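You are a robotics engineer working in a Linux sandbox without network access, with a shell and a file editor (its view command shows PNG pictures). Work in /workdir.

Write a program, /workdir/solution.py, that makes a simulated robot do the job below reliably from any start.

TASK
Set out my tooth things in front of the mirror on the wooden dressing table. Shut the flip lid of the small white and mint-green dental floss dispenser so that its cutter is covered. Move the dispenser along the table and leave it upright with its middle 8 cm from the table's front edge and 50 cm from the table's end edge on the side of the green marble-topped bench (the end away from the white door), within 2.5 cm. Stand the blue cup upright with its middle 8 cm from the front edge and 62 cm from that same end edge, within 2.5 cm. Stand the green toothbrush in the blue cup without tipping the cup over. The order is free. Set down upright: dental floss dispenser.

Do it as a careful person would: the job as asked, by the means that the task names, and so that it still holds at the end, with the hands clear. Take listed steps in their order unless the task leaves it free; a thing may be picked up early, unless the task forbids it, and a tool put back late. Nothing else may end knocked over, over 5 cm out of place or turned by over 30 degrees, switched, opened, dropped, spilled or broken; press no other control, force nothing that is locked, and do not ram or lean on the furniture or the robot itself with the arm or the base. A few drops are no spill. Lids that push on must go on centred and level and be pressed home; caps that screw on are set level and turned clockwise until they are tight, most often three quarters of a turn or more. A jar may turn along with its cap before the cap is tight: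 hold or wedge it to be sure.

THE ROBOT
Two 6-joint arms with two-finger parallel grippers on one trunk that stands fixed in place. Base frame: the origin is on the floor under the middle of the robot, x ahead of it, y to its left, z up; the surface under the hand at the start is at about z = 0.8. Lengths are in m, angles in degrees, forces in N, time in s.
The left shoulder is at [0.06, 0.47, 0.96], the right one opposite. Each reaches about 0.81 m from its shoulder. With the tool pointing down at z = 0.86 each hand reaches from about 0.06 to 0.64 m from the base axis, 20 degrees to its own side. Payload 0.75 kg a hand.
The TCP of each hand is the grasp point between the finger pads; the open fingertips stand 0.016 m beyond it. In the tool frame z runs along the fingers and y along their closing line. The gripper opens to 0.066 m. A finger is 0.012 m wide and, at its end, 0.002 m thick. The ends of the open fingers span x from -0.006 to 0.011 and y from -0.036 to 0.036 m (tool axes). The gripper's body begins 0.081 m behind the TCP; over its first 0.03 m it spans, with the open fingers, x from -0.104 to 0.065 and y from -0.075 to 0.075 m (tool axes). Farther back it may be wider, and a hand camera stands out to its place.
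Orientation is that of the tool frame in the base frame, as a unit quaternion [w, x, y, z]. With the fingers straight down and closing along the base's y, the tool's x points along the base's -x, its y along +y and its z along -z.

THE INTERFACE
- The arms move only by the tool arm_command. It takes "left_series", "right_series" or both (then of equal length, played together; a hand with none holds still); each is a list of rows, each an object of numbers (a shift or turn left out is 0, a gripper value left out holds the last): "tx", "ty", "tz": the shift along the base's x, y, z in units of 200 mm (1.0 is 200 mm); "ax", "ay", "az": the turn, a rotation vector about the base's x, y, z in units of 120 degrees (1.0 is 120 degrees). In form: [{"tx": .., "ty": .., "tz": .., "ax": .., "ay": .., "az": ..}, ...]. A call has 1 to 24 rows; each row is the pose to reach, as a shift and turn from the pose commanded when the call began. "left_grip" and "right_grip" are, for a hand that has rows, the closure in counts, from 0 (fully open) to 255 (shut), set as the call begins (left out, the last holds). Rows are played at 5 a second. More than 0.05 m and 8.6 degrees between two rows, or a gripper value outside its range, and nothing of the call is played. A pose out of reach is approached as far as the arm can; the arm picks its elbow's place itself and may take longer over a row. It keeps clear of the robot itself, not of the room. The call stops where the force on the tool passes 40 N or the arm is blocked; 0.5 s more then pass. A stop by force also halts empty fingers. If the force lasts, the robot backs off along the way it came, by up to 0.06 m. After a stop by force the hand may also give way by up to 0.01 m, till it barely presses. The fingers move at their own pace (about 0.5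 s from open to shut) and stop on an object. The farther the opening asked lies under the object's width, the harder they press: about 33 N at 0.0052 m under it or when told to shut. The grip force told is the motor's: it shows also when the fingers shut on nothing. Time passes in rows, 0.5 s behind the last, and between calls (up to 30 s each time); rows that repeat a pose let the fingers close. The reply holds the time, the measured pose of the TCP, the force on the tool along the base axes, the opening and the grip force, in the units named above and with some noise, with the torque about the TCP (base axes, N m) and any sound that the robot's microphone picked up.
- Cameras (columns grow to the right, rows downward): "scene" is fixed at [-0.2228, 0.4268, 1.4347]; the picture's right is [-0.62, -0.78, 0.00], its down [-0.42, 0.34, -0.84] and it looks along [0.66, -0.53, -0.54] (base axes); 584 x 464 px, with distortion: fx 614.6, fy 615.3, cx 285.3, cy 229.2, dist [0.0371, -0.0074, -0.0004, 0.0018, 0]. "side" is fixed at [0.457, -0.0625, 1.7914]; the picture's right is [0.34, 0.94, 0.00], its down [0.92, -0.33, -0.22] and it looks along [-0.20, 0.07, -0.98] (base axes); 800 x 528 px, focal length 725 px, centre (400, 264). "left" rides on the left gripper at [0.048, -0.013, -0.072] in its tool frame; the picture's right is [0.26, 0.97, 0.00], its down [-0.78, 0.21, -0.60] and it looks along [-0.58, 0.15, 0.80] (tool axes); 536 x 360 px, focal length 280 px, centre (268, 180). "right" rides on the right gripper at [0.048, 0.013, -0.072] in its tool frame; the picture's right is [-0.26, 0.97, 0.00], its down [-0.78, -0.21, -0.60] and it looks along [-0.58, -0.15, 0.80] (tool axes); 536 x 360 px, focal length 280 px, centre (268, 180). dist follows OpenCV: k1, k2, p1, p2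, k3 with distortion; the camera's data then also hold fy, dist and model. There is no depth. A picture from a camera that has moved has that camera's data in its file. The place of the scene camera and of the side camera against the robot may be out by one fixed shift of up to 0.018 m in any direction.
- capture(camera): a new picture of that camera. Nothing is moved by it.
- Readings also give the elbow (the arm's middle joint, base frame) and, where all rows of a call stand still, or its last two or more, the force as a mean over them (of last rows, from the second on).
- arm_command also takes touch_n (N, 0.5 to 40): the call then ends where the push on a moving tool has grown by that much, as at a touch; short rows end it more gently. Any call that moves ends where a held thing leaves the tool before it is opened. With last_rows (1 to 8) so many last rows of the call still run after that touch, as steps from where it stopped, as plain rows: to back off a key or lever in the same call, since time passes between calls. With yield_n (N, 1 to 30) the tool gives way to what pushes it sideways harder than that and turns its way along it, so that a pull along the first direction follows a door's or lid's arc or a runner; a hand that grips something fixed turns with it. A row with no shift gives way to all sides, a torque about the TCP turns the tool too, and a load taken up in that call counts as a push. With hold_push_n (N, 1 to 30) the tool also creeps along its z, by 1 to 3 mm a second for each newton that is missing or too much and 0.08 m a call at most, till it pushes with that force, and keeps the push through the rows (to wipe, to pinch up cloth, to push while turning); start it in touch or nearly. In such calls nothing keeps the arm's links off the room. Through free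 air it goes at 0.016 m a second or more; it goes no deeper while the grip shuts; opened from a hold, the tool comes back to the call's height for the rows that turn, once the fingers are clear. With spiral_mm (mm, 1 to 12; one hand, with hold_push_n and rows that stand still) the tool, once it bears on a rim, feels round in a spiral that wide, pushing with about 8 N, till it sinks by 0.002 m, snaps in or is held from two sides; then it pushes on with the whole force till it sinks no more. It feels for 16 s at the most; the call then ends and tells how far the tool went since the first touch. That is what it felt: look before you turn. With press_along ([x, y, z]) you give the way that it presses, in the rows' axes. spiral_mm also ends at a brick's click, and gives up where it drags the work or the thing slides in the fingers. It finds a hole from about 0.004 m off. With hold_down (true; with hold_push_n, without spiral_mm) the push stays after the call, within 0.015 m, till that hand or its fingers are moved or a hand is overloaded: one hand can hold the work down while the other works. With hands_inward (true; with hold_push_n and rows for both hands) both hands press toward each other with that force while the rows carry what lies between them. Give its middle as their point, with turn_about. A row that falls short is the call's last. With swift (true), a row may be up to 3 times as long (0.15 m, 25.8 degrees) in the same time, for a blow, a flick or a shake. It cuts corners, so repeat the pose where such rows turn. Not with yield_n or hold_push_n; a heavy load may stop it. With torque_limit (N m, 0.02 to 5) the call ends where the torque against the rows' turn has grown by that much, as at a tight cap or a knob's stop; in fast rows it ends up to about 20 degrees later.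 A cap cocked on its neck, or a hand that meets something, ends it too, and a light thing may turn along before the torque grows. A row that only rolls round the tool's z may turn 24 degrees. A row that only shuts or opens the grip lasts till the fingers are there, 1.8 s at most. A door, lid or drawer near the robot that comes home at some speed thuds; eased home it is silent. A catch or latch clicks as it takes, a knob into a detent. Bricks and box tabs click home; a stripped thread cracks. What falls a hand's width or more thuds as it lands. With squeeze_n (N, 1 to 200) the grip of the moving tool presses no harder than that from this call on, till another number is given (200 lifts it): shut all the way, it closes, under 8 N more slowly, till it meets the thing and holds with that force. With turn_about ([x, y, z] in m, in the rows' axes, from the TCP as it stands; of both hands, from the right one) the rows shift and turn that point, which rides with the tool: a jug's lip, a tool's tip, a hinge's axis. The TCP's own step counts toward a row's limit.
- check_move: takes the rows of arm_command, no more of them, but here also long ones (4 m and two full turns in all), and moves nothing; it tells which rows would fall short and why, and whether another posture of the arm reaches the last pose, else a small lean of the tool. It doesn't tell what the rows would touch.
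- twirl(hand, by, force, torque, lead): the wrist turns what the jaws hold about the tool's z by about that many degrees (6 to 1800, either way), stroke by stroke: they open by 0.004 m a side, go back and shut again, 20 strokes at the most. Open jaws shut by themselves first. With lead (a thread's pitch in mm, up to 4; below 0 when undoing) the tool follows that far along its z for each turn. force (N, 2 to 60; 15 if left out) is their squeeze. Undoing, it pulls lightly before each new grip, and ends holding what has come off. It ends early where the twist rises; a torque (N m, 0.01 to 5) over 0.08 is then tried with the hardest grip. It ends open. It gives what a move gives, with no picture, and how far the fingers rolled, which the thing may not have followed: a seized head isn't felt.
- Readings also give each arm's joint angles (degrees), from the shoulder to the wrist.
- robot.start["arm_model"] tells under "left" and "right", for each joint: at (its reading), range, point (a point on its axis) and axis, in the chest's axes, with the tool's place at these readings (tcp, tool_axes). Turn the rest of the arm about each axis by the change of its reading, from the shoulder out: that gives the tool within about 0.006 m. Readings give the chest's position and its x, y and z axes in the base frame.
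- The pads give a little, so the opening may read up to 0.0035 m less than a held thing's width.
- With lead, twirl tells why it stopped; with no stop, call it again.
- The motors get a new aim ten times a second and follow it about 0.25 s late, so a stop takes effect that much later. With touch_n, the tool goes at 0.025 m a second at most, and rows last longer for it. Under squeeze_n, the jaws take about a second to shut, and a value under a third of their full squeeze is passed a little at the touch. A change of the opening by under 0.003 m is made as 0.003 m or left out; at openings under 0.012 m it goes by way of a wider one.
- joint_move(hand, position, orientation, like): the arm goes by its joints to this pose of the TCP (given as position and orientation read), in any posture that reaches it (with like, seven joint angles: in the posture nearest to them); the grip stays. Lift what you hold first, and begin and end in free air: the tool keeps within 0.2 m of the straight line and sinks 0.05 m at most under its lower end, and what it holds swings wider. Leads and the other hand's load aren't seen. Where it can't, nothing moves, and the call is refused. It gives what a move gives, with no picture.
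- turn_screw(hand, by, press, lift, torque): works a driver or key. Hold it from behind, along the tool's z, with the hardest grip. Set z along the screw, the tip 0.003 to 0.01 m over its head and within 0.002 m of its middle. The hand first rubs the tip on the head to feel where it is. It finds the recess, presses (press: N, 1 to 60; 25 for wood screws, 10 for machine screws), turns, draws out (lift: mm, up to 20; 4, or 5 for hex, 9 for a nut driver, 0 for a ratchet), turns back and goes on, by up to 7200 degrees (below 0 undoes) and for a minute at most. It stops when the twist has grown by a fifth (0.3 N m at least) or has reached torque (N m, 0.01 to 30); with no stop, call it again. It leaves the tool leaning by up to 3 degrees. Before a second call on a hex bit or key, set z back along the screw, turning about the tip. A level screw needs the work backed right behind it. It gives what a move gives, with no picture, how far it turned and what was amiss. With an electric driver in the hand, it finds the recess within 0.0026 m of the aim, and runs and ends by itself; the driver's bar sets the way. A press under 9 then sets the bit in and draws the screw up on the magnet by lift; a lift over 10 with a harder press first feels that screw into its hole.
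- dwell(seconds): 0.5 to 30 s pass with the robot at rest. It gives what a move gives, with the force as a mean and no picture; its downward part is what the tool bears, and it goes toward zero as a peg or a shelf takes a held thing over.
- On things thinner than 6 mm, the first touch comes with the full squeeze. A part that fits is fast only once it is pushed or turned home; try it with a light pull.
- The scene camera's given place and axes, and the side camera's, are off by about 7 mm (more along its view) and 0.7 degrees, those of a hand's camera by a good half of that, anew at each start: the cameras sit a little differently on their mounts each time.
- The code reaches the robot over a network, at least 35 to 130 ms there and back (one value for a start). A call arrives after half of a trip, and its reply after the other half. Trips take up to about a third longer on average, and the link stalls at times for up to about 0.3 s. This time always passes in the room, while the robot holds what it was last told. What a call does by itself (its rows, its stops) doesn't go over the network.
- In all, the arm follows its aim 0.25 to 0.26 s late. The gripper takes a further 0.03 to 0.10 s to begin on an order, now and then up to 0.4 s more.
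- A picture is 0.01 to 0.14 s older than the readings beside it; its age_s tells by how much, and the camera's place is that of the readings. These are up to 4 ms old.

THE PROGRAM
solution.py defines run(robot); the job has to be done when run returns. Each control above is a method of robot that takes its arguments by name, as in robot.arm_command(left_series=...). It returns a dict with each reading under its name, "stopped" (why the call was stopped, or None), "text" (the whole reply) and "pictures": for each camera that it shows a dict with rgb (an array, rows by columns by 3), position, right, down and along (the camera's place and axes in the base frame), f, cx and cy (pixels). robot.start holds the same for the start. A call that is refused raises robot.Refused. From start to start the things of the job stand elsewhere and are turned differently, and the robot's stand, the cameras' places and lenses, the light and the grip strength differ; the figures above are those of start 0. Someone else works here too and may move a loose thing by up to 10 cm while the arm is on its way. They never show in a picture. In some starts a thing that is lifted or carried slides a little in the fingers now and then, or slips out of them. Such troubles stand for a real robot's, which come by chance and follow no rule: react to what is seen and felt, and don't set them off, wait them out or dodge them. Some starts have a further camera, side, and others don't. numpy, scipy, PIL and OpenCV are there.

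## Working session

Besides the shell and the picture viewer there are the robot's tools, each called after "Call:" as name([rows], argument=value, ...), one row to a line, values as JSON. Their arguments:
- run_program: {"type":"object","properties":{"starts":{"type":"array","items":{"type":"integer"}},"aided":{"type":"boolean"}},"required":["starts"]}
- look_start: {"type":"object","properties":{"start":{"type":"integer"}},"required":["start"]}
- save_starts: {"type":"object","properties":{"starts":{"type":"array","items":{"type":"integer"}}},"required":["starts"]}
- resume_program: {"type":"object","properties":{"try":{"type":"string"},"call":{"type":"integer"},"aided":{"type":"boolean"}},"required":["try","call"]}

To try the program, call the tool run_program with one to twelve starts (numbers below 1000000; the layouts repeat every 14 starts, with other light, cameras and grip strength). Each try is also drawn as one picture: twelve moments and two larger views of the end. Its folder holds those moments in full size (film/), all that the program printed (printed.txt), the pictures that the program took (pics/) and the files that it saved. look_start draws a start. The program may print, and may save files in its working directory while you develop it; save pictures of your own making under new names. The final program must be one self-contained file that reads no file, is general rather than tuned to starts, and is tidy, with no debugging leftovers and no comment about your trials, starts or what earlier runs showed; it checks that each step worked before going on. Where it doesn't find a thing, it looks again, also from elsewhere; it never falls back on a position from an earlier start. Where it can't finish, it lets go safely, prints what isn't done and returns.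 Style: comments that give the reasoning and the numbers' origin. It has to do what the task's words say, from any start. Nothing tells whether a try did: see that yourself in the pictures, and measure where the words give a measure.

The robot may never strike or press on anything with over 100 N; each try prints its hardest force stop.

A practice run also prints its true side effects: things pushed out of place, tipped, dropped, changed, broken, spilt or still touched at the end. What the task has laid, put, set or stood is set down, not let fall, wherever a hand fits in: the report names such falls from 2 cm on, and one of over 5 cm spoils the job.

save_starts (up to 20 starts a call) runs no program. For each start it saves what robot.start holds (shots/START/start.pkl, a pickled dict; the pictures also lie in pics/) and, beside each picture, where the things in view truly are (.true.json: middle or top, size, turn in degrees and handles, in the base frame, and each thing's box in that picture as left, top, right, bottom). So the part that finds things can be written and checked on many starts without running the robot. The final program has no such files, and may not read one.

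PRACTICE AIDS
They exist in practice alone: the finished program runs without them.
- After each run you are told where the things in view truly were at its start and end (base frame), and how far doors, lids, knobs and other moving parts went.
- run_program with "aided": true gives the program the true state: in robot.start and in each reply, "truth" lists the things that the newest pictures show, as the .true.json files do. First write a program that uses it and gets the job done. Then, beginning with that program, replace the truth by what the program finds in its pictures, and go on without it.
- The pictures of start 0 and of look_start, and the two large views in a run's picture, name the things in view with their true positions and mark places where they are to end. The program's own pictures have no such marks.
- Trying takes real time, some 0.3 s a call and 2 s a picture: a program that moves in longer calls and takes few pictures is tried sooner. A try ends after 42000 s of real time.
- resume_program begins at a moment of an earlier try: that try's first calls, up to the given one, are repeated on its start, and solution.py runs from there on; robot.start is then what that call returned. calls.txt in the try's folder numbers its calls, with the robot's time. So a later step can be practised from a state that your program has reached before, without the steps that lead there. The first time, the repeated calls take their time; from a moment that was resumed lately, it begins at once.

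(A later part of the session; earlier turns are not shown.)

```bash
cd /workdir; cat src/h_job*
```

```text
# ---------------------------------------------------------------- the job

class Job:
    # From the task: so far from the front edge, and from the end edge by the bench (the robot's left).
    GOALS = {'dispenser': (0.08, 0.50), 'cup': (0.08, 0.62)}
    SQUEEZE = {'dispenser': 25, 'cup': 20, 'brush': 25}     # N: firm, and less for the cup's thin wall
    # What the jaws read when they have the thing: its width, less the pads' give.
    WIDTH = {'dispenser': (0.035, 0.043), 'cup': (0.001, 0.009), 'brush': (0.004, 0.014)}

    # The survey's viewpoints. For the left arm, mirrored for the right: y, heading inwards, tilt, roll, distance.
    # They swing every joint widely, so that each one's offset shows. Then: (x, y), heading, tilt, roll, distance.
    ROUND_THE_MIDDLE = [(0, 55, 5, 0, 0.3), (0.03, 20, 30, 40, 0.28), (-0.02, 100, 25, -80, 0.28),
                        (-0.08, 55, 35, 100, 0.3), (0.06, 70, 20, -150, 0.3), (0.18, 30, 0, 0, 0.3)]
    BENCH_CORNER = [((0.38, 0.4), 0, 0, 0, 0.34), ((0.36, 0.6), 40, 0, 0, 0.34), ((0.38, 0.6), 0, 15, -60, 0.34)]

    def __init__(self, robot):
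        self.link = Link(robot)
        self.arms = Arm(self.link, 'left'), Arm(self.link, 'right')
        self.world = World(self.link, self.arms)
        self.planner, self.goals = None, {}     # these come from the survey
        self.back = np.inf          # how far ahead the hands may go
        self.holding = {}           # by arm: the thing, and the tool's pose in its frame
        self.tries = Counter()

    # ------------------------------------------------------------ getting about

    def route(self, arm, start, pose, load=np.zeros((0, 3))):
        """The poses up and across, with the hand and its load above all that stands about, and those down to a pose."""
        tops = [points[:, 2].max() for name in self.world.known for points in self.world.shapes(name)]
        height = max(tops + [TABLE + CUP_HEIGHT]) + 0.03
        first, last = arm.inverse(start), arm.inverse(pose)
        count = int(max(abs(last - first).max() / rad(8), norm(pose[:3, 3] - start[:3, 3]) / 0.04)) + 2
        across = arm.forward(np.linspace(first, last, count))
        across[:, :3, 3] = np.linspace(start[:3, 3], pose[:3, 3], count)
        extent = moved(across, np.vstack(hand_shapes(arm.gap) + [load]))
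        across[:, 2, 3] += np.maximum(height - extent[..., 2].min(1), 0)
        across[:, 0, 3] -= np.maximum(extent[..., 0].max(1) - self.back, 0)
        up, down = (straight(a, b, int(norm(between(a, b)[0]) / 0.04) + 1) for a, b in ((start, across[0]), (across[-1], pose)))
        return np.concatenate([up, across[1:]]), np.concatenate([across[-1:], down])

    def travel(self, arm, pose, load=np.zeros((0, 3))):
        for poses in self.route(arm, arm.pose, pose, load):
            arm.play(arm.inverse(poses, arm.LOW[2] + rad(12)))

    def park(self, arm):
        pose = shift(0.25, 0.42 * arm.side, 1.1) @ leaning(0, 0)
        if norm(between(arm.pose, pose)[0]) > 0.04:
            self.travel(arm, pose)

    def other(self, arm):
        return self.arms[arm is self.arms[0]]

    # ------------------------------------------------------------ looking

    def viewpoint(self, arm, target, heading, tilt, roll, distance):
        """The tool pose that has a point in the free middle of the hand camera's picture; angles in degrees."""
        in_tool = self.world.mounts[arm][:3, 3] + np.multiply.outer(distance, CLEAR_SIGHT)
        return shift(*target) @ leaning(rad(heading), rad(tilt), rad(roll)) @ shift(*-in_tool.T)

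    def viewpoints(self, arm, shapes, distances):
        """Viewpoints all round some shapes, rated by their ease and by how much they show."""
        points = np.vstack(shapes)
        middle = (points.min(0) + points.max(0)) / 2
        poses = self.viewpoint(arm, middle, *grid(range(0, 360, 30), [5, 20, 35, 50], range(0, 360, 45), distances))
        ease = np.minimum(self.planner.hand_ease(arm, poses, OPEN, self.planner.obstacles()), Planner.GOOD)
        return poses, 2 * ease + self.world.in_sight(arm, poses, shapes)

    def survey(self):
        """Look over the table in varied postures, which also tells the joints' offsets."""
        world = self.world
        views = [world.shoot(arm) for arm in self.arms]
        elsewhere = 0.02 * (self.tries['survey'] % 3)
        self.tries['survey'] += 1
        for arm in self.arms:
            side = arm.side
            self.park(self.other(arm))
            stops = [((0.38, y * side - 0.03), -heading * side, tilt, roll * side, distance)
                     for y, heading, tilt, roll, distance in self.ROUND_THE_MIDDLE] + (self.BENCH_CORNER if side > 0 else [])
            for (x, y), *angles_and_distance in stops:
                self.travel(arm, self.viewpoint(arm, (x - elsewhere, y + elsewhere, TABLE), *angles_and_distance))
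                views.append(world.shoot(arm))
            world.find_mount(arm, [view for view in views if view.arm is arm])
        for view in views:
            world.take_in(view)
        for view in views:
            view.pose = world.camera(view, world.x, shake=False)
            view.hide([points for name in world.known - {'brush'} for points in world.shapes(name)], 3)
        front = find_edge(views, 0, -1, np.arange(0.15, 0.5, 0.002), np.arange(-0.4, 0.5, 0.01))
        end = find_edge(views, 1, 1, np.arange(0.35, 0.9, 0.002), front + np.arange(0.02, 0.4, 0.005))
        self.goals = {name: np.array([front + depth, end - along]) for name, (depth, along) in self.GOALS.items()}
        clutter = find_clutter(views, front, end)
        for shapes in (shapes for view in views for shapes in view.shows.values()):     # the job's own things are no clutter
            clutter = clutter[cKDTree(skin(shapes, 0.01)[:, :2]).query(clutter[:, :2])[0] > 0.025]
        self.planner = Planner(world, front, clutter)
        self.back = front + Planner.DEEP

    def look_at(self, shapes, heading, distance):
        """Look down at some shapes, as nearly along the heading as either arm easily can."""
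        wish, options = leaning(rad(heading), rad(35))[:3, 2], []
        for arm in self.arms:
            poses, score = self.viewpoints(arm, shapes, [distance])
            score += (poses[:, :3, :3] @ CLEAR_SIGHT @ wish
                      - 0.03 * abs(arm.inverse(poses) - arm.q).max(1) - 0.2 * norm(arm.pose[:3, 3] - shapes[0][0]))
            options.append((score.max(), arm, poses[score.argmax()]))
        _, arm, pose = max(options, key=lambda option: option[0])
        self.park(self.other(arm))
        self.travel(arm, pose)
        arm.jaws(OPEN)
        return self.world.look(arm)

    def post_watcher(self, watcher, tools, shapes):
        """Set the free hand where it sees some shapes past the working one, which is to pass through
        these poses and stop at the last. Seen along the jaws' closing line, a slip shows best."""
        poses, score = self.viewpoints(watcher, shapes, [0.3, 0.37, 0.44, 0.51])
        hand, middle = np.vstack(hand_shapes(OPEN)), np.vstack(shapes).mean(0)
        apart = (watcher.side * moved(poses, hand)[..., 1]).min(1) - (watcher.side * moved(tools, hand)[..., 1]).max()
        sight = (poses @ self.world.mounts[watcher])[:, :3, 3] - middle
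        lines = middle + sight[:, None] * np.linspace(0, 1, 40)[:, None]
        free = hand_field(0.0)[field_cells(moved(inv(tools[-1]), lines))].min(1)
        distance = norm(sight, axis=1)
        score += (3 * np.minimum(apart / 0.07, 1) + np.minimum(free / 0.03, 1)
                  + abs(sight @ tools[-1][:3, 1]) / distance - 2 * distance)
        self.travel(watcher, poses[score.argmax()])
        watcher.jaws(OPEN)

    def find(self, name):
        """Look for a thing from several sides: where it was last, then all along the table.
        A glimpse of its colour gets a second look."""
        world, views = self.world, []

        def seen_round(middle, heading):
            region = box(np.linspace(-0.1, 0.1, 5), np.linspace(-0.16, 0.16, 7), [0.02]) + (*middle[:2], TABLE)
            views.append(self.look_at([region], heading, 0.34))
            return name in views[-1].shows or name == 'brush' and world.find_standing(views)

        last = world.place(name)[:2]
        for middle in [last] * bool(last.any()) + [(self.planner.front + x, y) for x in (0.12, 0.04) for y in (0, -0.18, 0.18)]:
            for heading in (0, 80, -80):
                if seen_round(middle, heading) or any(seen_round(at, heading) for at in world.guesses(views[-1], name)[:1]):
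                    return
        raise GiveUp(f'the {name} is nowhere to be seen')

    def confirm(self, planned):
        """Things may have been moved since the plan was made."""
        for name, pose in planned.items():
            by, about = between(pose, self.world.pose(name))
            if name not in self.world.known or norm(by) > 0.012 or norm(about) > rad(12):
                raise Trouble(f'the {name} is not where it was')

    # ------------------------------------------------------------ holding

    def approach(self, arm, name, grasp, gap):
        """Stand off from a thing and make sure of it. Returns the poses of all things as planned with."""
        planned = {thing: self.world.pose(thing) for thing in self.world.known}
        self.travel(arm, planned[name] @ grasp @ STAND_OFF)
        arm.jaws(gap)
        self.world.look(arm)
        self.confirm(planned)
        return planned

    def grip(self, arm, name, grasp, planned, squeeze):
        """Close in on a thing and take it. Returns the tool's pose in the thing's frame."""
        arm.line(self.world.pose(name) @ grasp @ shift(z=-0.03), tries=1)
        self.world.look(arm)
        self.confirm(planned)
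        arm.line(self.world.pose(name) @ grasp)
        if name == 'brush':     # its round handle is only safe in fingertips that reach right down to the table
            arm.line(shift(z=-0.004) @ self.world.pose(name) @ grasp, tries=1)
        self.holding[arm] = name, grasp
        arm.jaws(0, squeeze)
        grasp = inv(self.world.pose(name)) @ arm.pose
        self.holding[arm] = name, grasp
        self.feel(arm)
        return grasp

    def has_hold(self, arm):
        least, most = self.WIDTH[self.holding[arm][0]]
        return least < arm.gap < most

    def feel(self, arm):
        if not self.has_hold(arm):
            raise Trouble(f'the {self.holding[arm][0]} is not in the fingers')

    def load(self, arm):
        """The shapes of what a hand holds, in its tool frame."""
        name, grasp = self.holding[arm]
        return clouds(name, inv(grasp), self.world.place(name)[3])

    def let_go(self, arm):
        name, _ = self.holding.pop(arm)
        arm.jaws(max(OPENING[name], arm.gap))
        arm.line(arm.pose @ STAND_OFF, tries=1)

    def put_back(self, arm):
        """Set what a hand holds down where it was taken, or nearest to there if that is no longer free."""
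        name, grasp = self.holding[arm]
        planner, origin = self.planner, self.world.pose(name)
        spots = np.concatenate([origin[None], planner.spots(name, np.arange(0, 360, 30))])
        obstacles = planner.obstacles(name)
        ease = np.minimum(planner.reach_ease(arm, spots @ grasp, OPENING[name], obstacles),
                          planner.thing_ease(name, spots, obstacles))
        spot = spots[np.argmax(np.minimum(ease, 0.2) - 0.1 * norm(spots - origin, axis=(1, 2)))]
        self.travel(arm, shift(z=0.012) @ spot @ grasp, np.vstack(self.load(arm)))
        arm.line(spot @ grasp, tries=3)
        self.world.expect(name, spot)

    def get_clear(self):
        """After trouble: put back what a hand still holds, and draw both hands away."""
        for arm in sorted(self.arms, key=lambda arm: arm in self.holding):
            if arm not in self.holding:
                arm.line(shift(z=0.02) @ arm.pose @ shift(z=-0.02), tries=1)
                continue
            name, grasp = self.holding[arm]
            self.link.call('dwell', seconds=0.5)        # jaws that have lost the thing get time to shut
            if self.has_hold(arm) and norm(between(arm.pose, self.world.pose(name) @ grasp)[0]) > 0.008:
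                self.park(self.other(arm))
                self.put_back(arm)
            self.world.known.discard(name)
            self.let_go(arm)

    def carry(self, name, arm, grasp, target, way, gap=None):
        """Move a thing along a low way, so that it would hardly fall if it slipped, and set it down."""
        if way is None:
            return self.stand_in_cup(arm, grasp, target)
        self.park(self.other(arm))
        planned = self.approach(arm, name, grasp, gap or OPENING[name])
        grasp = self.grip(arm, name, grasp, planned, self.SQUEEZE[name])
        self.world.shoot(arm)  #DEV
        arm.play(arm.inverse(way @ grasp))
        arm.line(shift(z=0.008) @ target @ grasp, within=0.002, tries=2)
        self.feel(arm)
        self.world.shoot(arm)  #DEV
        arm.line(shift(z=-0.002) @ target @ grasp, tries=3)       # a little deep, so that the table takes it over
        self.world.expect(name, arm.pose @ inv(grasp))
        self.let_go(arm)
        if name not in self.world.look(arm).shows:
            self.world.known.discard(name)

    def bring(self, name, options, into_cup=False):
        """Make one move towards the thing's targets, or else move what is in its way."""
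        world, planner = self.world, self.planner
        move = planner.move(name, options, into_cup=into_cup)
        if move:
            return self.carry(name, *move)
        others = tuple(other for other in ('brush', 'dispenser', 'cup') if other != name)
        for ignoring in (others[:1], others[1:], others):
            wish = planner.move(name, options, ignoring, into_cup)
            for blocker in ignoring * bool(wish):
                _, _, target, way = wish
                needed = cKDTree([pose[:2, 3] for pose in (world.pose(name), target, *([] if way is None else way))])
                spots = planner.spots(blocker, np.arange(0, 360, 30))
                room = needed.query(moved(spots, np.vstack(clouds(blocker, np.eye(4), 0)))[..., :2])[0].min(1)
                now = needed.query(np.vstack(world.shapes(blocker))[:, :2])[0].min()
                better = room > now + 0.03      # 14 cm leave room for a hand in most postures
                move = planner.move(blocker, lambda _: (spots[better], 1 - ramp(room[better], now, max(0.14, now + 0.06))))
                if move:
                    return self.carry(blocker, *move)
        move = planner.rake() if name == 'brush' else None
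        if move:
            return self.carry(name, *move, gap=OPEN)
        planner.enough /= 2         # look again, and make do with less room
        world.known.remove(name)
        raise Trouble(f'there is no safe way to move the {name}')

    # ------------------------------------------------------------ the steps

    def at_goal(self, name):
        return upright(name, *self.goals[name], rad(np.arange(0, 360, 15)))

    def make_room(self):
        """Move the brush if it lies on a goal or could not be taken once the others stand there."""
        planner = self.planner
        later = np.vstack([planner.clutter] + [skin(clouds(name, pose, 0), 0.007)
                                               for name in self.goals for pose in self.at_goal(name)[:12:3]])

        def ease(poses):
            return np.minimum(planner.grasp_ease('brush', poses, later).max((1, 2)), planner.thing_ease('brush', poses, later))

        if self.world.in_cup is not None or ease(self.world.pose('brush')[None])[0] > 0.5:
            return False
        spots = planner.spots('brush', np.arange(0, 360, 30))
        eases = ease(spots)
        spots = spots[eases >= min(0.95, eases.max())]
        self.bring('brush', lambda _: (spots, np.zeros(len(spots))))
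        return True

    def set_out(self, name):
        if not self.make_room():
            self.bring(name, lambda _: (self.at_goal(name), np.zeros(len(self.at_goal(name)))))

    def shut_lid(self):
        world, planner = self.world, self.planner

        def stations(obstacles):
            """Where both hands can get at the dispenser; at its goal, that saves a move."""
            goal = self.at_goal('dispenser')
            poses = np.concatenate([goal, planner.spots('dispenser', [-40, -20, 0, 20, 40, 140, 160, 180, 200, 220])])
            ease = planner.lid_ease(poses, obstacles).max(1)
            drawback = np.maximum(Planner.GOOD - ease, 0) + 0.25 * (np.arange(len(poses)) >= len(goal))
            return poses[ease > 0.55], drawback[ease > 0.55]

        ease = planner.lid_ease(world.pose('dispenser')[None], planner.obstacles('dispenser'))[0]
        if ease.max() < 0.35 or self.fallen('dispenser'):
            return self.bring('dispenser', stations)
        holder = self.arms[ease.argmax()]
        pusher = self.other(holder)
        self.park(pusher)
        self.approach(holder, 'dispenser', HOLD, OPENING['dispenser'])
        planned = self.approach(pusher, 'dispenser', PUSH[0], 0.05)
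        pusher.jaws(0)
        held = inv(self.grip(holder, 'dispenser', HOLD, planned, 200))
        self.link.heard = ''
        for push in PUSH:
            pusher.line(holder.pose @ held @ push, tries=3)
            note(self, pusher, holder.pose @ held)  #DEV
        self.tries['press'] += 1        # a catch takes up to 25 N; the robot stops by itself at 40 N
        self.press(pusher, holder.pose @ held, 26 if self.tries['press'] == 1 else 34)
        note(self, pusher, holder.pose @ held)  #DEV
        pusher.line(holder.pose @ held @ shift(z=0.01) @ PUSH[-1], tries=2, within=0.004)
        pusher.line(pusher.pose @ shift(z=-0.08), tries=1)
        self.feel(holder)
        holder.line(shift(z=-0.001) @ world.pose('dispenser') @ inv(held), tries=2)
        world.expect('dispenser', holder.pose @ held, bend=0)
        self.let_go(holder)
        if 'dispenser' not in world.look(holder).shows:
            world.known.discard('dispenser')

    def press(self, arm, dispenser, force):
        """Press the lid down until its catch clicks or the force is reached.

        The soft joints turn each 6 mm asked for into some 4 N. The fingertips edge
        forwards meanwhile: a backward drag would halve their lever about the hinge."""
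        wound = np.zeros(6)
        for step in range(1, 13):
            goal = dispenser @ shift(y=-0.0007 * step) @ PUSH[-1]
            sunk = goal[2, 3] - arm.pose[2, 3]
            if 'click' in self.link.heard or arm.read('ft_force')[2] > force or sunk > 0.01:
                break
            q = arm.inverse(shift(z=-sunk - 0.006) @ goal)
            arm.play([q])
            wound += q - arm.q
            note(self, arm, dispenser)  #DEV
        arm.slack = arm.slack + wound
        arm.relax()

    def stand_brush(self):
        # It goes in leaning as it will rest, but 8 mm short of the rim, so that it hardly falls against it.
        targets = self.world.pose('cup') @ shift(z=0.002) @ leaning_in_cup(rad(np.arange(0, 360, 15)), -0.012, 0.0, 0.019)
        self.bring('brush', lambda _: (targets, np.zeros(len(targets))), into_cup=True)

    def stand_in_cup(self, arm, grasp, target):
        """The hand that holds the brush cannot see the cup, so the other one checks both before it goes in."""
        world, watcher = self.world, self.other(arm)
        taken = world.pose('brush') @ grasp
        tools = self.route(arm, arm.pose, taken @ STAND_OFF) + self.route(arm, taken, HOVER @ target @ grasp)
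        self.post_watcher(watcher, np.concatenate(tools), world.shapes('cup') + [moved(HOVER @ target, HANDLE)])
        planned = self.approach(arm, 'brush', grasp, OPENING['brush'])
        grasp = self.grip(arm, 'brush', grasp, planned, self.SQUEEZE['brush'])
        in_cup = inv(planned['cup']) @ target
        world.known.remove('brush')
        del planned['brush']
        world.shoot(arm)  #DEV
        self.travel(arm, shift(z=0.015) @ HOVER @ target @ grasp, np.vstack(self.load(arm)))
        self.feel(arm)
        view = world.look(watcher, [moved(arm.pose, points) for points in self.load(arm)])
        grasp = world.true_grasp(view, arm.pose, grasp)
        self.holding[arm] = 'brush', grasp
        self.confirm(planned)
        for height in (HOVER, shift(z=0.02)):
            arm.line(height @ world.pose('cup') @ in_cup @ grasp, within=0.002, tries=2)
        arm.line(world.pose('cup') @ in_cup @ grasp, tries=2)
        self.feel(arm)
        world.shoot(arm)  #DEV
        world.in_cup = in_cup
        self.let_go(arm)
        world.known.add('brush')
        arm.line(arm.pose @ shift(z=-0.05), tries=1)

    # ------------------------------------------------------------ deciding

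    def fallen(self, name):
        return abs(self.world.place(name)[4]) > rad(10)

    def lid_shut(self):
        """The lid rests on its catch about 13 degrees ajar, which a picture only just tells
        from shut. So the click counts, and the picture alone only after three presses."""
        angle = self.world.place('dispenser')[3]
        return angle < rad(20) if 'click' in self.link.heard else angle < rad(3) and self.tries['press'] >= 3

    def undone(self):
        """What is still to do, in the order in which it is done: the tall things last."""
        world, steps = self.world, {}
        if not self.lid_shut():
            steps["shut the dispenser's lid"] = self.shut_lid
        # Of the 2.5 cm allowed, half is left for errors in measuring; more while the things are still easy to move.
        close_enough = 0.009 if world.in_cup is None else 0.0125
        for name in self.GOALS:
            off = norm(world.place(name)[:2] - self.goals.get(name, np.inf))
            if name not in world.known or self.fallen(name) or off > close_enough:
                steps[f'stand the {name} in its place'] = partial(self.set_out, name)
        if world.in_cup is None:
            steps['stand the brush in the cup'] = self.stand_brush
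        return steps

    def inspect(self):
        """Look at the finished work from two sides or more, with the hands off it;
        first from where the brush leans across the view."""
        world, views, shown = self.world, [], set()
        shapes = [np.vstack(world.shapes(name)) for name in ('cup', 'dispenser')] + [moved(world.pose('brush'), NECK)]
        lean = world.pose('brush')[:3, 0]
        for heading in sorted((-100, -50, 0, 50, 100), key=lambda heading: abs(turn('z', rad(heading))[:3, 0] @ lean)):
            views.append(self.look_at(shapes, heading, 0.33))
            shown.update(views[-1].shows)
            if shown >= set(self.goals) and world.find_standing(views):
                return
        world.known &= shown

    def work(self):
        """Do the first thing that is not done, again and again, until a last look finds nothing left."""
        troubled = False
        for _ in range(40):         # a job without trouble takes 4 to 8 rounds
            try:
                if troubled:
                    self.get_clear()
                troubled = False
                if self.planner is None:
                    self.survey()
                for name in ('cup', 'dispenser', 'brush'):
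                    if name not in self.world.known:
                        self.find(name)
                steps = self.undone()
                what = next((what for what in steps if self.tries[what] < 9), None)
                if what:
                    self.tries[what] += 1
                    steps[what]()
                elif steps:
                    break
                else:
                    self.inspect()
                    if not self.undone():
                        return
            except Trouble as trouble:
                print(f'Looking again: {trouble}.')
                say('TROUBLE', trouble)  #DEV
                troubled = True
                if self.planner:
                    self.planner.setbacks += 1
        raise GiveUp('things kept going wrong')

    def finish(self):
        """Leave the hands empty and out of the way, and say what is left."""
        for attempt in range(3):
            try:
                if attempt or self.holding:
                    self.get_clear()
                for arm in self.arms:
                    self.park(arm)
                break
            except Trouble as trouble:
                print(f'While drawing back: {trouble}.')
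        print('\n'.join(f'Not done: {what}.' for what in self.undone()) or 'The tooth things are set out.')


def run(robot):
    job = Job(robot)
    try:
        job.work()
    except Exception as reason:     # whatever it is, nothing may stay in the hands
        print(f'Giving up: {reason}.')
        say('GIVEUP', traceback.format_exc()[-700:])  #DEV
    job.finish()
```

```bash
cd /workdir; cat src/a_head.py src/b_shapes.py src/c_arm.py; cat tools/sim3.py; cat tools/sim.py
```

```text
"""Set out the tooth things on the dressing table.

The hand cameras first survey the table. That gives its edges, from which the goals
are measured, the things' places, the clutter, and the errors of the joints' readings.
From then on the program does the first step that its latest looks show undone:
shut the lid, place the dispenser, place the cup, stand the brush in it. So a thing
that was moved or has slipped needs no case of its own: it is found and taken again.
"""
from collections import Counter
from functools import lru_cache, partial

import cv2
import numpy as np
from numpy import radians as rad
from scipy.ndimage import binary_erosion, distance_transform_edt
from scipy.spatial import ConvexHull, cKDTree
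from scipy.spatial.transform import Rotation

TABLE = 0.8            # height of the table top, from the robot's description
OPEN = 0.066           # widest opening of the jaws


class Trouble(Exception):
    """A step did not go as planned; the job looks again and decides anew."""


class GiveUp(Exception):
    """The job cannot be finished."""


# ---------------------------------------------------------------- geometry
# Poses are 4 x 4 matrices and angles radians. Most helpers take whole stacks.

def turn(axis, angle):
    angle = np.asarray(angle, float)
    i, j = {'x': (1, 2), 'y': (2, 0), 'z': (0, 1)}[axis]
    pose = np.tile(np.eye(4), angle.shape + (1, 1))
    pose[..., i, i] = pose[..., j, j] = np.cos(angle)
    pose[..., j, i] = np.sin(angle)
    pose[..., i, j] = -np.sin(angle)
    return pose


def shift(x=0.0, y=0.0, z=0.0):
    by = np.stack(np.broadcast_arrays(x, y, z), -1)
    pose = np.tile(np.eye(4), by.shape[:-1] + (1, 1))
    pose[..., :3, 3] = by
    return pose


def nudge(six):
    """The pose given by a shift and a rotation vector."""
    pose = shift(*six[:3])
    pose[:3, :3] = cv2.Rodrigues(np.array(six[3:6], float))[0]
    return pose


def moved(pose, points):
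    return np.asarray(points) @ np.swapaxes(pose[..., :3, :3], -1, -2) + pose[..., None, :3, 3]


def between(a, b):
    """Shift and rotation vector, in the base's axes, that lead from pose a to pose b."""
    return b[:3, 3] - a[:3, 3], Rotation.from_matrix(b[:3, :3] @ a[:3, :3].T).as_rotvec()


def straight(a, b, count):
    """Evenly spaced poses on the straight way from a (left out) to b."""
    by, about = between(a, b)
    share = np.arange(1, count + 1)[:, None] / count
    poses = shift(*(a[:3, 3] + share * by).T)
    poses[:, :3, :3] = Rotation.from_rotvec(share * about).as_matrix() @ a[:3, :3]
    return poses


def leaning(heading, tilt, roll=0.0):
    """A tool whose fingers lean from straight down towards the heading."""
    return turn('z', heading) @ turn('y', np.pi - np.asarray(tilt)) @ turn('z', roll)


def grid(*axes):
    return [a.ravel() for a in np.meshgrid(*axes, indexing='ij')]


def box(x, y, z):
    return np.stack(grid(x, y, z), -1)


def skin(shapes, step):
    """Points about a step apart all over some convex shapes."""
    points = []
    for corners in shapes:
        a, b = grid(*[np.linspace(0, 1, int(norm(np.ptp(corners, axis=0)) / step) + 2)] * 2)
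        points.append((np.c_[a, b * (1 - a), (1 - b) * (1 - a)] @ corners[ConvexHull(corners).simplices]).reshape(-1, 3))
    points = np.vstack(points)
    return points[np.unique(np.round(points / step) @ (1, 1e3, 1e6), return_index=True)[1]]


def wrapped(angle):
    return (angle + np.pi) % (2 * np.pi) - np.pi


def ramp(value, low, high):
    return np.clip((value - low) / (high - low), 0, 1)


inv, norm = np.linalg.inv, np.linalg.norm


# ---------------------------------------------------------------- the things
# Each thing is a few convex parts, with sizes measured in close pictures.

def rounded_box(size, radius):
    u, v = grid(*[np.linspace(0, np.pi / 2, 4)] * 2)
    corner = np.unique(np.c_[np.cos(u) * np.cos(v), np.sin(u) * np.cos(v), np.sin(v)].round(6), axis=0)
    signs = box(*[(-1, 1)] * 3)
    return ((np.array(size) / 2 + radius * (corner - 1)) * signs[:, None]).reshape(-1, 3)


def rings(profile, count):
    a = np.arange(count) * 2 * np.pi / count
    return np.vstack([np.c_[r * np.cos(a), r * np.sin(a), np.full(count, z)] for z, r in profile])


# The cup, about the middle of its foot.
CUP_HEIGHT, CUP_FOOT, CUP_RIM = 0.085, 0.0285, 0.035
CUP = rings([(0, CUP_FOOT), (CUP_HEIGHT, CUP_RIM)], 32)

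# The dispenser, about the middle of its body: x along the hinge, which is at the back (+y).
BODY_SIZE = np.array([0.040, 0.016, 0.036])
BODY = rounded_box(BODY_SIZE, 0.006)
HINGE = shift(0, 0.008, 0.018)
LID = rounded_box((0.040, 0.017, 0.012), 0.0048) + (0, -0.008, 0.006)

# The toothbrush, about the middle of its axis: x towards the head, z along the bristles.
BRUSH_HALF, BRUSH_AXIS = 0.093, 0.0054
HANDLE = moved(turn('y', np.pi / 2), rings([(-0.093, 0.0034), (-0.049, 0.0058), (0, 0.0045), (0.0345, 0.0029)], 12))
NECK = moved(turn('y', np.pi / 2), rings([(0.0345, 0.0029), (0.065, 0.0029)], 12))
HEAD = rounded_box((0.028, 0.011, 0.014), 0.002) + (0.079, 0, 0.0036)


def parts(name, bend=0.0):
    """(points, colour) of each part; bend is the lid's opening or the brush's roll."""
    if name == 'cup':
        return [(CUP, 'blue')]
    if name == 'dispenser':
        return [(BODY, 'white'), (moved(HINGE @ turn('x', -bend), LID), 'lid')]
    return [(HANDLE, 'green'), (NECK, 'green'), (moved(turn('x', bend), HEAD), 'any')]


def resting(name, place):
    """The pose of a thing on the table at place = (x, y, yaw, bend, tip); tip is 0 unless it fell over."""
    x, y, yaw, bend, tip = place
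    lean = turn('x', tip)
    low = -BRUSH_AXIS if name == 'brush' else np.vstack(clouds(name, lean, bend))[:, 2].min()
    return shift(x, y, TABLE - low) @ turn('z', yaw * (name != 'cup' or abs(tip) > 0.1)) @ lean


def upright(name, x, y, yaw):
    return shift(x, y) @ turn('z', yaw) @ resting(name, np.zeros(5))


def leaning_in_cup(around, x, y, reach):
    """The brush in the cup's frame: its tail at (x, y) on the bottom, which is 7 mm thick,
    and its handle passing the rim at "reach" from the axis; all turned by "around"."""
    lean = np.arctan2(np.hypot(reach - x, y), CUP_HEIGHT - 0.007)
    return (turn('z', around) @ shift(x, y, 0.007) @ turn('z', np.arctan2(-y, reach - x))
            @ turn('y', lean - np.pi / 2) @ shift(BRUSH_HALF))


def clouds(name, pose, bend):
    return [moved(pose, points) for points, _ in parts(name, bend)]


# ---------------------------------------------------------------- the arms

# The hand camera sees the fingers' edges and must not take them for a thing's.
# Their shape is that of the description, with the taper measured in pictures.
FINGER_EDGES = np.array([(0.0157, 0.0144, -0.0182), (0.0082, 0.0004, 0.0168),
                         (-0.0018, 0.0, 0.0158), (-0.0138, 0.0032, -0.0192)])
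FINGER = np.array([(0.0085, 0, 0.017), (-0.002, 0, 0.016), (0.0085, 0.002, 0.016), (0.0235, 0.029, -0.053),
                   (0.0235, 0.006, -0.053), (-0.026, 0.006, -0.053), (-0.026, 0.029, -0.053)])
KNUCKLE = np.array([(x, y, z) for x, z in ((0.022, -0.04), (0.029, -0.047), (0.031, -0.056), (0, -0.056))
                    for y in (0.005, 0.029)])
# Behind them: the rail, the camera, the motor block, its stalk and the wrist.
PALM = [box((-0.022, 0.022), (-0.075, 0.075), (-0.105, -0.066)), box((0.044, 0.065), (-0.025, 0.025), (-0.09, -0.068)),
        box((-0.104, -0.057), (-0.025, 0.025), (-0.128, -0.095)), box((-0.06, -0.02), (-0.015, 0.015), (-0.135, -0.1)),
        box((-0.03, 0.03), (-0.03, 0.03), (-0.22, -0.11))]
TIP = shift(0.003, 0, 0.016)        # the middle of the fingertips
CLEAR_SIGHT = np.array([-0.3, 0, 0.954])        # the way that the camera sees out between them


def both_fingers(points, gap):
    return [(points + (0, gap / 2, 0)) * (1, side, 1) for side in (-1, 1)]


def hand_shapes(gap):
    return PALM + both_fingers(FINGER, gap) + both_fingers(KNUCKLE, gap)


class Arm:
    """Kinematics and motion of one arm.

    The joints read a few degrees wrong, by offsets that stay the same through a
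    job. The survey estimates them; poses and angles here are the true ones.
    """

    # Friction holds each joint back from its aim by at least this much, as
    # measured by moving it to and fro. It is added ahead, in the joint's direction.
    SLACK = rad([0.15, 0.9, 0.3, 0.0, 0.05, 0.0])
    # Within the joints' ranges, and well off the straight wrist and the stretched elbow.
    # Within some 35 degrees of that, the joints' friction alone can read as the 40 N that stop the arm.
    LOW, HIGH = rad([-150, -25, 28, -150, 14, -165]), rad([150, 76, 150, 150, 118, 165])

    def __init__(self, link, name):
        self.link, self.name = link, name
        start = link.reading
        model = start['arm_model'][name]
        joints = np.array([model['point'][1], model['point'][3], model['point'][5], model['tcp']])
        self.shoulder = start['chest position'] + joints[0]
        self.lengths = norm(np.diff(joints, axis=0), axis=1)
        self.side = np.sign(self.shoulder[1])
        self.offsets, self.slack = np.zeros(6), np.zeros(6)

    def forward(self, q):
        q = np.moveaxis(q, -1, 0)
        upper, fore, hand = self.lengths
        return (shift(*self.shoulder) @ turn('z', q[0]) @ turn('y', q[1]) @ shift(z=upper) @ turn('y', q[2])
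                @ shift(z=fore) @ turn('z', q[3]) @ turn('y', q[4]) @ turn('z', q[5]) @ shift(z=hand))

    def inverse(self, pose, least_bend=0.0):
        """Joint angles with the elbow up; for a pose out of reach, the elbow keeps its least bend."""
        upper, fore, hand = self.lengths
        x, y, z = np.moveaxis(pose[..., :3, 3] - hand * pose[..., :3, 2] - self.shoulder, -1, 0)
        elbow = np.arccos(np.clip((x * x + y * y + z * z - upper ** 2 - fore ** 2) / (2 * upper * fore), -1, np.cos(least_bend)))
        waist = np.arctan2(y, x)
        lift = np.arctan2(np.hypot(x, y), z) - np.arctan2(fore * np.sin(elbow), upper + fore * np.cos(elbow))
        w = turn('y', -lift - elbow) @ turn('z', -waist) @ pose
        return np.stack([waist, lift, elbow, np.arctan2(w[..., 1, 2], w[..., 0, 2]),
                         np.arccos(np.clip(w[..., 2, 2], -1, 1)), np.arctan2(w[..., 2, 1], -w[..., 2, 0])], -1)

    def leeway(self, q):
        """The least angle by which a joint stays within its bounds."""
        return np.minimum(q - self.LOW, self.HIGH - q).min(-1)

    def read(self, what):
        return np.array(self.link.reading[f'{self.name}_{what}'])

    def read_pose(self):
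        pose = shift(*self.read('position'))
        pose[:3, :3] = Rotation.from_quat(np.roll(self.read('orientation'), -1)).as_matrix()
        return pose

    @property
    def q(self):
        return self.inverse(self.read_pose()) + self.offsets

    @property
    def pose(self):
        return self.forward(self.q)

    @property
    def gap(self):
        return float(self.read('finger_gap'))

    def send(self, aims, **options):
        """Command joint aims, the first of which is the present one. The rows count from it."""
        poses = self.forward(np.array(aims) - self.offsets)
        for first in range(0, len(poses) - 1, 24):
            steps = [between(poses[first], pose) for pose in poses[first + 1:first + 25]]
            rows = [dict(zip(('tx', 'ty', 'tz', 'ax', 'ay', 'az'), np.r_[by / 0.2, about / rad(120)].tolist()))
                    for by, about in steps]
            stopped = self.link.call('arm_command', **{self.name + '_series': rows}, **options)['stopped']
            if stopped:
                self.slack = np.zeros(6)
                raise Trouble(f'the {self.name} arm was stopped: {stopped}')

    def play(self, path):
        """Follow a list of joint angles. Each call starts from the readings, so errors don't add up."""
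        path = list(path)
        while path:
            last = self.q
            aims = [last + self.slack]
            while path and len(aims) < 22:
                q = path.pop(0)
                ahead = np.where(abs(q - last) > rad(0.06), np.sign(q - last) * self.SLACK, self.slack)
                pending = [q + ahead] + [last + ahead] * int(abs(ahead - self.slack).max() > rad(0.5))
                while pending:              # halve each step until it fits into a row
                    by, about = between(self.forward(aims[-1]), self.forward(pending[-1]))
                    if norm(by) > 0.045 or max(norm(about), abs(pending[-1] - aims[-1]).max()) > rad(8.3):
                        pending.append((aims[-1] + pending[-1]) / 2)
                    else:
                        aims.append(pending.pop())
                last, self.slack = q, ahead
            self.send(aims)

    def line(self, pose, within=0.001, tries=4):
        """Go straight to a pose, and again while friction leaves the tool short of it."""
        for attempt in range(tries):
            before = self.pose
            by, about = between(before, pose)
            count = int(max(norm(by) / 0.02, norm(about) / rad(6))) + 1
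            self.play(self.inverse(straight(before, pose, count), self.LOW[2]))
            by, about = between(self.pose, pose)
            if norm(by) < within and norm(about) < within * 15:
                break
            if attempt and norm(by) > 0.004 and norm(between(before, self.pose)[0]) < 0.001:
                self.slack = self.slack + attempt * (self.inverse(pose) - self.q)     # it bears on something
                break

    def relax(self):
        """Take the joints' lead back, or the hand would creep on by some millimetres."""
        lead, self.slack = self.slack, np.zeros(6)
        if lead.any():
            self.send(np.linspace(self.q + lead, self.q, int(abs(lead).max() / rad(1.5)) + 2))

    def jaws(self, gap, squeeze=200):
        if abs(gap - self.gap) > 0.003:
            self.relax()
            self.send([self.q] * 2, squeeze_n=squeeze, **{self.name + '_grip': round(255 * (1 - gap / OPEN))})


class Link:
    """The robot, with its newest readings."""

    def __init__(self, robot):
        self.robot, self.reading, self.heard = robot, dict(robot.start), ''

    def call(self, control, **arguments):
        try:
            reply = getattr(self.robot, control)(**arguments)
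        except self.robot.Refused as refusal:
            raise Trouble(f'a call was refused: {refusal}')
        self.reading.update(reply)
        self.heard += str(reply.get('heard') or '')
        return reply


# offline planning with a thing moved just as the hand comes for it
import sys;sys.argv,args=sys.argv[:1],sys.argv[1:]
exec(open('/workdir/tools/sim.py').read().split("if __name__")[0])
import io,contextlib
for seed in (range(int(args[0]),int(args[1])) if len(args)==2 else map(int,args)):
    with contextlib.redirect_stdout(io.StringIO()): J=setup(seed%14)
    J.g=np.random.default_rng(seed);J.k=J.g.choice([1,2,3,4,4,4,5]);print(seed,end=':');t=time.time()
    for _ in range(14):
        try:
            if not J.undone(): break
            next(iter(J.undone().values()))()
        except StopIteration: pass
        except Trouble as x: print('  FAIL',str(x)[-6:],end=';');J.world.known|=set(NAMES);J.planner.setbacks+=1
    else: print(' FAIL loop',end='')
    print(' %.0fs'%(time.time()-t),flush=True)
# offline planning on true layouts; seeds >= 14 have one thing moved by up to 10 cm
import sys,pickle,time,glob,json
exec(''.join(open(f).read() for f in sorted(glob.glob('src/[a-h]_*.py'))))
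np.set_printoptions(precision=0,suppress=True,linewidth=220,floatmode='fixed',sign=' ')
NAMES={'cup':'rinse cup','dispenser':'dental floss box','brush':'toothbrush'}
def _pl(P): return '%.0f,%.0f,%.0f'%(*P[:2,3]*1000,np.degrees(np.arctan2(P[1,0],P[0,0])))
def _tool(P): return '%.0f/%.0f'%(np.degrees(np.arctan2(P[1,2],P[0,2])),np.degrees(np.arccos(np.clip(-P[2,2],-1,1))))
class R: pass
say=lambda *a:0
class Sim(Job):
    def park(s,arm): pass
    def event(s,name):
        s.k=getattr(s,'k',-1)-1
        if s.k!=0: return
        W=s.world;p=W.place(name);g=s.g
        for _ in range(200):
            a=g.normal(0,.7) if g.random()<.6 else g.uniform(0,6.28);W.x[W.SLOT[name]]=p+np.r_[g.uniform(.06,.1)*np.array([np.cos(a),np.sin(a)]),g.normal(0,.05),0,0]
            if s.planner.thing_ease(name,W.pose(name)[None],s.planner.obstacles(name))[0]>.3 and np.vstack(W.shapes(name))[:,0].min()>s.planner.front+.005: break
        else: W.x[W.SLOT[name]]=p
        print(' MOVED',name[0],_pl(shift(-s.planner.front)@W.pose(name)),end=';');raise StopIteration
    def carry(s,name,arm,grasp,target,way,gap=None):
        s.event(name)
        if gap: print(' RAKE',end='');t=(grasp@TIP)[:3,3];y=grasp[:3,1]*np.sign(grasp[1,1]);target=target@shift(t[0],t[1])@turn('z',-np.arctan2(y[0],y[1]))@shift(-t[0])
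        s.n=getattr(s,"n",0)+1
        if way is None: print(' BRUSH',arm.name[0],_tool(s.world.pose(name)@grasp),_tool(target@grasp),end=';');s.world.in_cup=inv(s.world.pose('cup'))@target;return
        print(' ',name[0],arm.name[0],_tool(s.world.pose(name)@grasp),_pl(target),'h%d'%round((way[-1,2,3]-target[2,3])*1000),end=';');s.world.expect(name,shift(*s.g.normal(0,.002,2))@target@turn('z',s.g.normal(0,.03)))
    def approach(s,arm,name,grasp,gap):
        s.event(name);print(' LID',arm.name[0],end=';');s.world.x[31]=0;s.link.heard='click'
        raise StopIteration
def setup(seed):
    s=seed%14;T={}
    for f in glob.glob(f'shots/{s}/pics/*.true.json'):
        for t in json.load(open(f))['things']: T[t['name']]=t
    top=T['dressing table']['top'];f,e=np.r_[top[0]-.092,top[1]+.72]+np.random.default_rng(seed+999).normal(0,.004,2)
    r=R();r.start=pickle.load(open(f'shots/{s}/start.pkl','rb'));J=Sim(r);W=J.world;J.g=np.random.default_rng(seed)
    for n in NAMES: W.reset(n,np.r_[T[NAMES[n]]['centre'][:2],rad(T[NAMES[n]]['yaw']),rad(110)*(n=='dispenser'),0],.001);W.known.add(n)
    C=np.load('view/clutter.npy')+[f,e,0]
    J.planner=Planner(W,f,C);J.goals={name: np.array([f + d, e - a]) for name, (d, a) in J.GOALS.items()}
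    print(seed,end=':')
    if seed>=14:
        g=np.random.default_rng(seed);n=list(NAMES)[g.integers(3)];p=W.place(n)
        while True:
            a=g.uniform(0,6.28);W.x[W.SLOT[n]]=p+np.r_[g.uniform(.04,.1)*np.array([np.cos(a),np.sin(a)]),g.uniform(-.5,.5),0,0]
            if J.planner.thing_ease(n,W.pose(n)[None],J.planner.obstacles(n))[0]>.5 and np.vstack(W.shapes(n))[:,0].min()>f+.005: break
        print(' moved',n[0],_pl(W.pose(n)),end=' |')
    return J
if __name__=='__main__':
  for seed in map(int,sys.argv[1:]):
    J=setup(seed);t=time.time()
    for _ in range(12):
        try:
            if not J.undone(): break
            next(iter(J.undone().values()))()
        except StopIteration: pass
        except Trouble as x: print('  FAIL',x,end=';');J.world.known|=set(NAMES)
    else: print(' FAIL loop',end='')
    print(' %.0fs'%(time.time()-t),flush=True)
```

```bash
cd /workdir; OMP_NUM_THREADS=1 timeout 500 python3 tools/sim3.py 172 228 4 158; cat tools/sim2.py; cat tools/mk.sh tools/final.sh
```

```text
172:  d r -165/0 416,-80,60 h14;  d r 149/15 446,-40,0 h14; MOVED d 267,1,0;  FAIL penser;  FAIL penser;  FAIL penser;  FAIL penser;  FAIL penser;  FAIL penser;  FAIL penser;  FAIL penser;  FAIL penser;  FAIL penser;  FAIL penser; FAIL loop 13s
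228:  d r -165/0 416,-80,60 h14;  d r 150/15 446,-40,0 h14; LID r; MOVED d 260,25,-2;  FAIL penser;  FAIL penser;  FAIL penser;  FAIL penser;  FAIL penser;  FAIL penser;  FAIL penser;  FAIL penser;  FAIL penser;  FAIL penser; FAIL loop 6s
4:  d r -165/0 416,-80,60 h14;  d r 151/15 446,-40,0 h14; LID r; MOVED d 212,-114,-0;  FAIL penser;  FAIL penser;  d r 90/30 346,110,15 h28;  c r 80/4 346,-10,0 h14; BRUSH l 79/15 -90/53; 8s
158:  d r -165/0 416,-80,60 h14;  d r 149/15 446,-40,0 h14; MOVED d 240,28,2;  FAIL penser;  FAIL penser;  d l -88/30 446,0,0 h28; LID r;  d l -92/30 346,110,0 h14;  c r 80/4 346,-10,0 h14; BRUSH l 79/15 -90/53; 10s
# offline planning on random fresh layouts and stands
import sys;sys.argv,args=sys.argv[:1],sys.argv[1:]
exec(open('/workdir/tools/sim.py').read().split("if __name__")[0])
import io,contextlib
def setup2(seed):
    g=np.random.default_rng(seed+5000)
    with contextlib.redirect_stdout(io.StringIO()): J=setup(seed%14)
    W=J.world;f=g.choice([.22,.27,.27,.32,.32,.37])+g.normal(0,.003);e=g.choice([.51,.56,.61,.66,.71])+g.normal(0,.003)
    J.planner=Planner(W,f,np.load('view/clutter.npy')+[f,e,0]);J.goals={name: np.array([f + d, e - a]) for name, (d, a) in J.GOALS.items()}
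    W.known=set()
    for n,(xr,yr) in {'dispenser':((.29,.42),(-.16,.02)),'cup':((.36,.49),(-.2,.08)),'brush':((.36,.48),(0.02,.18))}.items():
        for k in range(999):
            W.reset(n,np.r_[g.uniform(*xr)+max(f-.32,0),g.uniform(*yr),g.uniform(-3.14,3.14),rad(110)*(n=='dispenser'),0],.001)
            if J.planner.thing_ease(n,W.pose(n)[None],J.planner.obstacles(n))[0]>.9 and np.vstack(W.shapes(n))[:,0].min()>f+.005: break
        W.known.add(n)
    print(seed,'f%.2f e%.2f'%(f,e),*[n[0]+_pl(W.pose(n)) for n in NAMES],end=' |')
    return J
for seed in range(int(args[0]),int(args[1])):
    J=setup2(seed);t=time.time()
    for _ in range(12):
        try:
            if not J.undone(): break
            next(iter(J.undone().values()))()
        except StopIteration: pass
        except Trouble as x: print('  FAIL',str(x)[-12:],end=';');J.world.known|=set(NAMES)
    else: print(' FAIL loop',end='')
    print(' %.0fs'%(time.time()-t),flush=True)
#!/bin/bash
cd /workdir; cat src/[a-h]_*.py dev/hook.py > solution.py; python3 -m pyflakes solution.py 2>/dev/null | grep -v redefinition; python3 -c "compile(open('solution.py').read(),'s','exec')"
#!/bin/bash
cd /workdir; cat src/[a-h]_*.py | grep -v '#DEV' > solution.py; python3 -m pyflakes solution.py; python3 -c "compile(open('solution.py').read(),'s','exec')"; wc solution.py
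```

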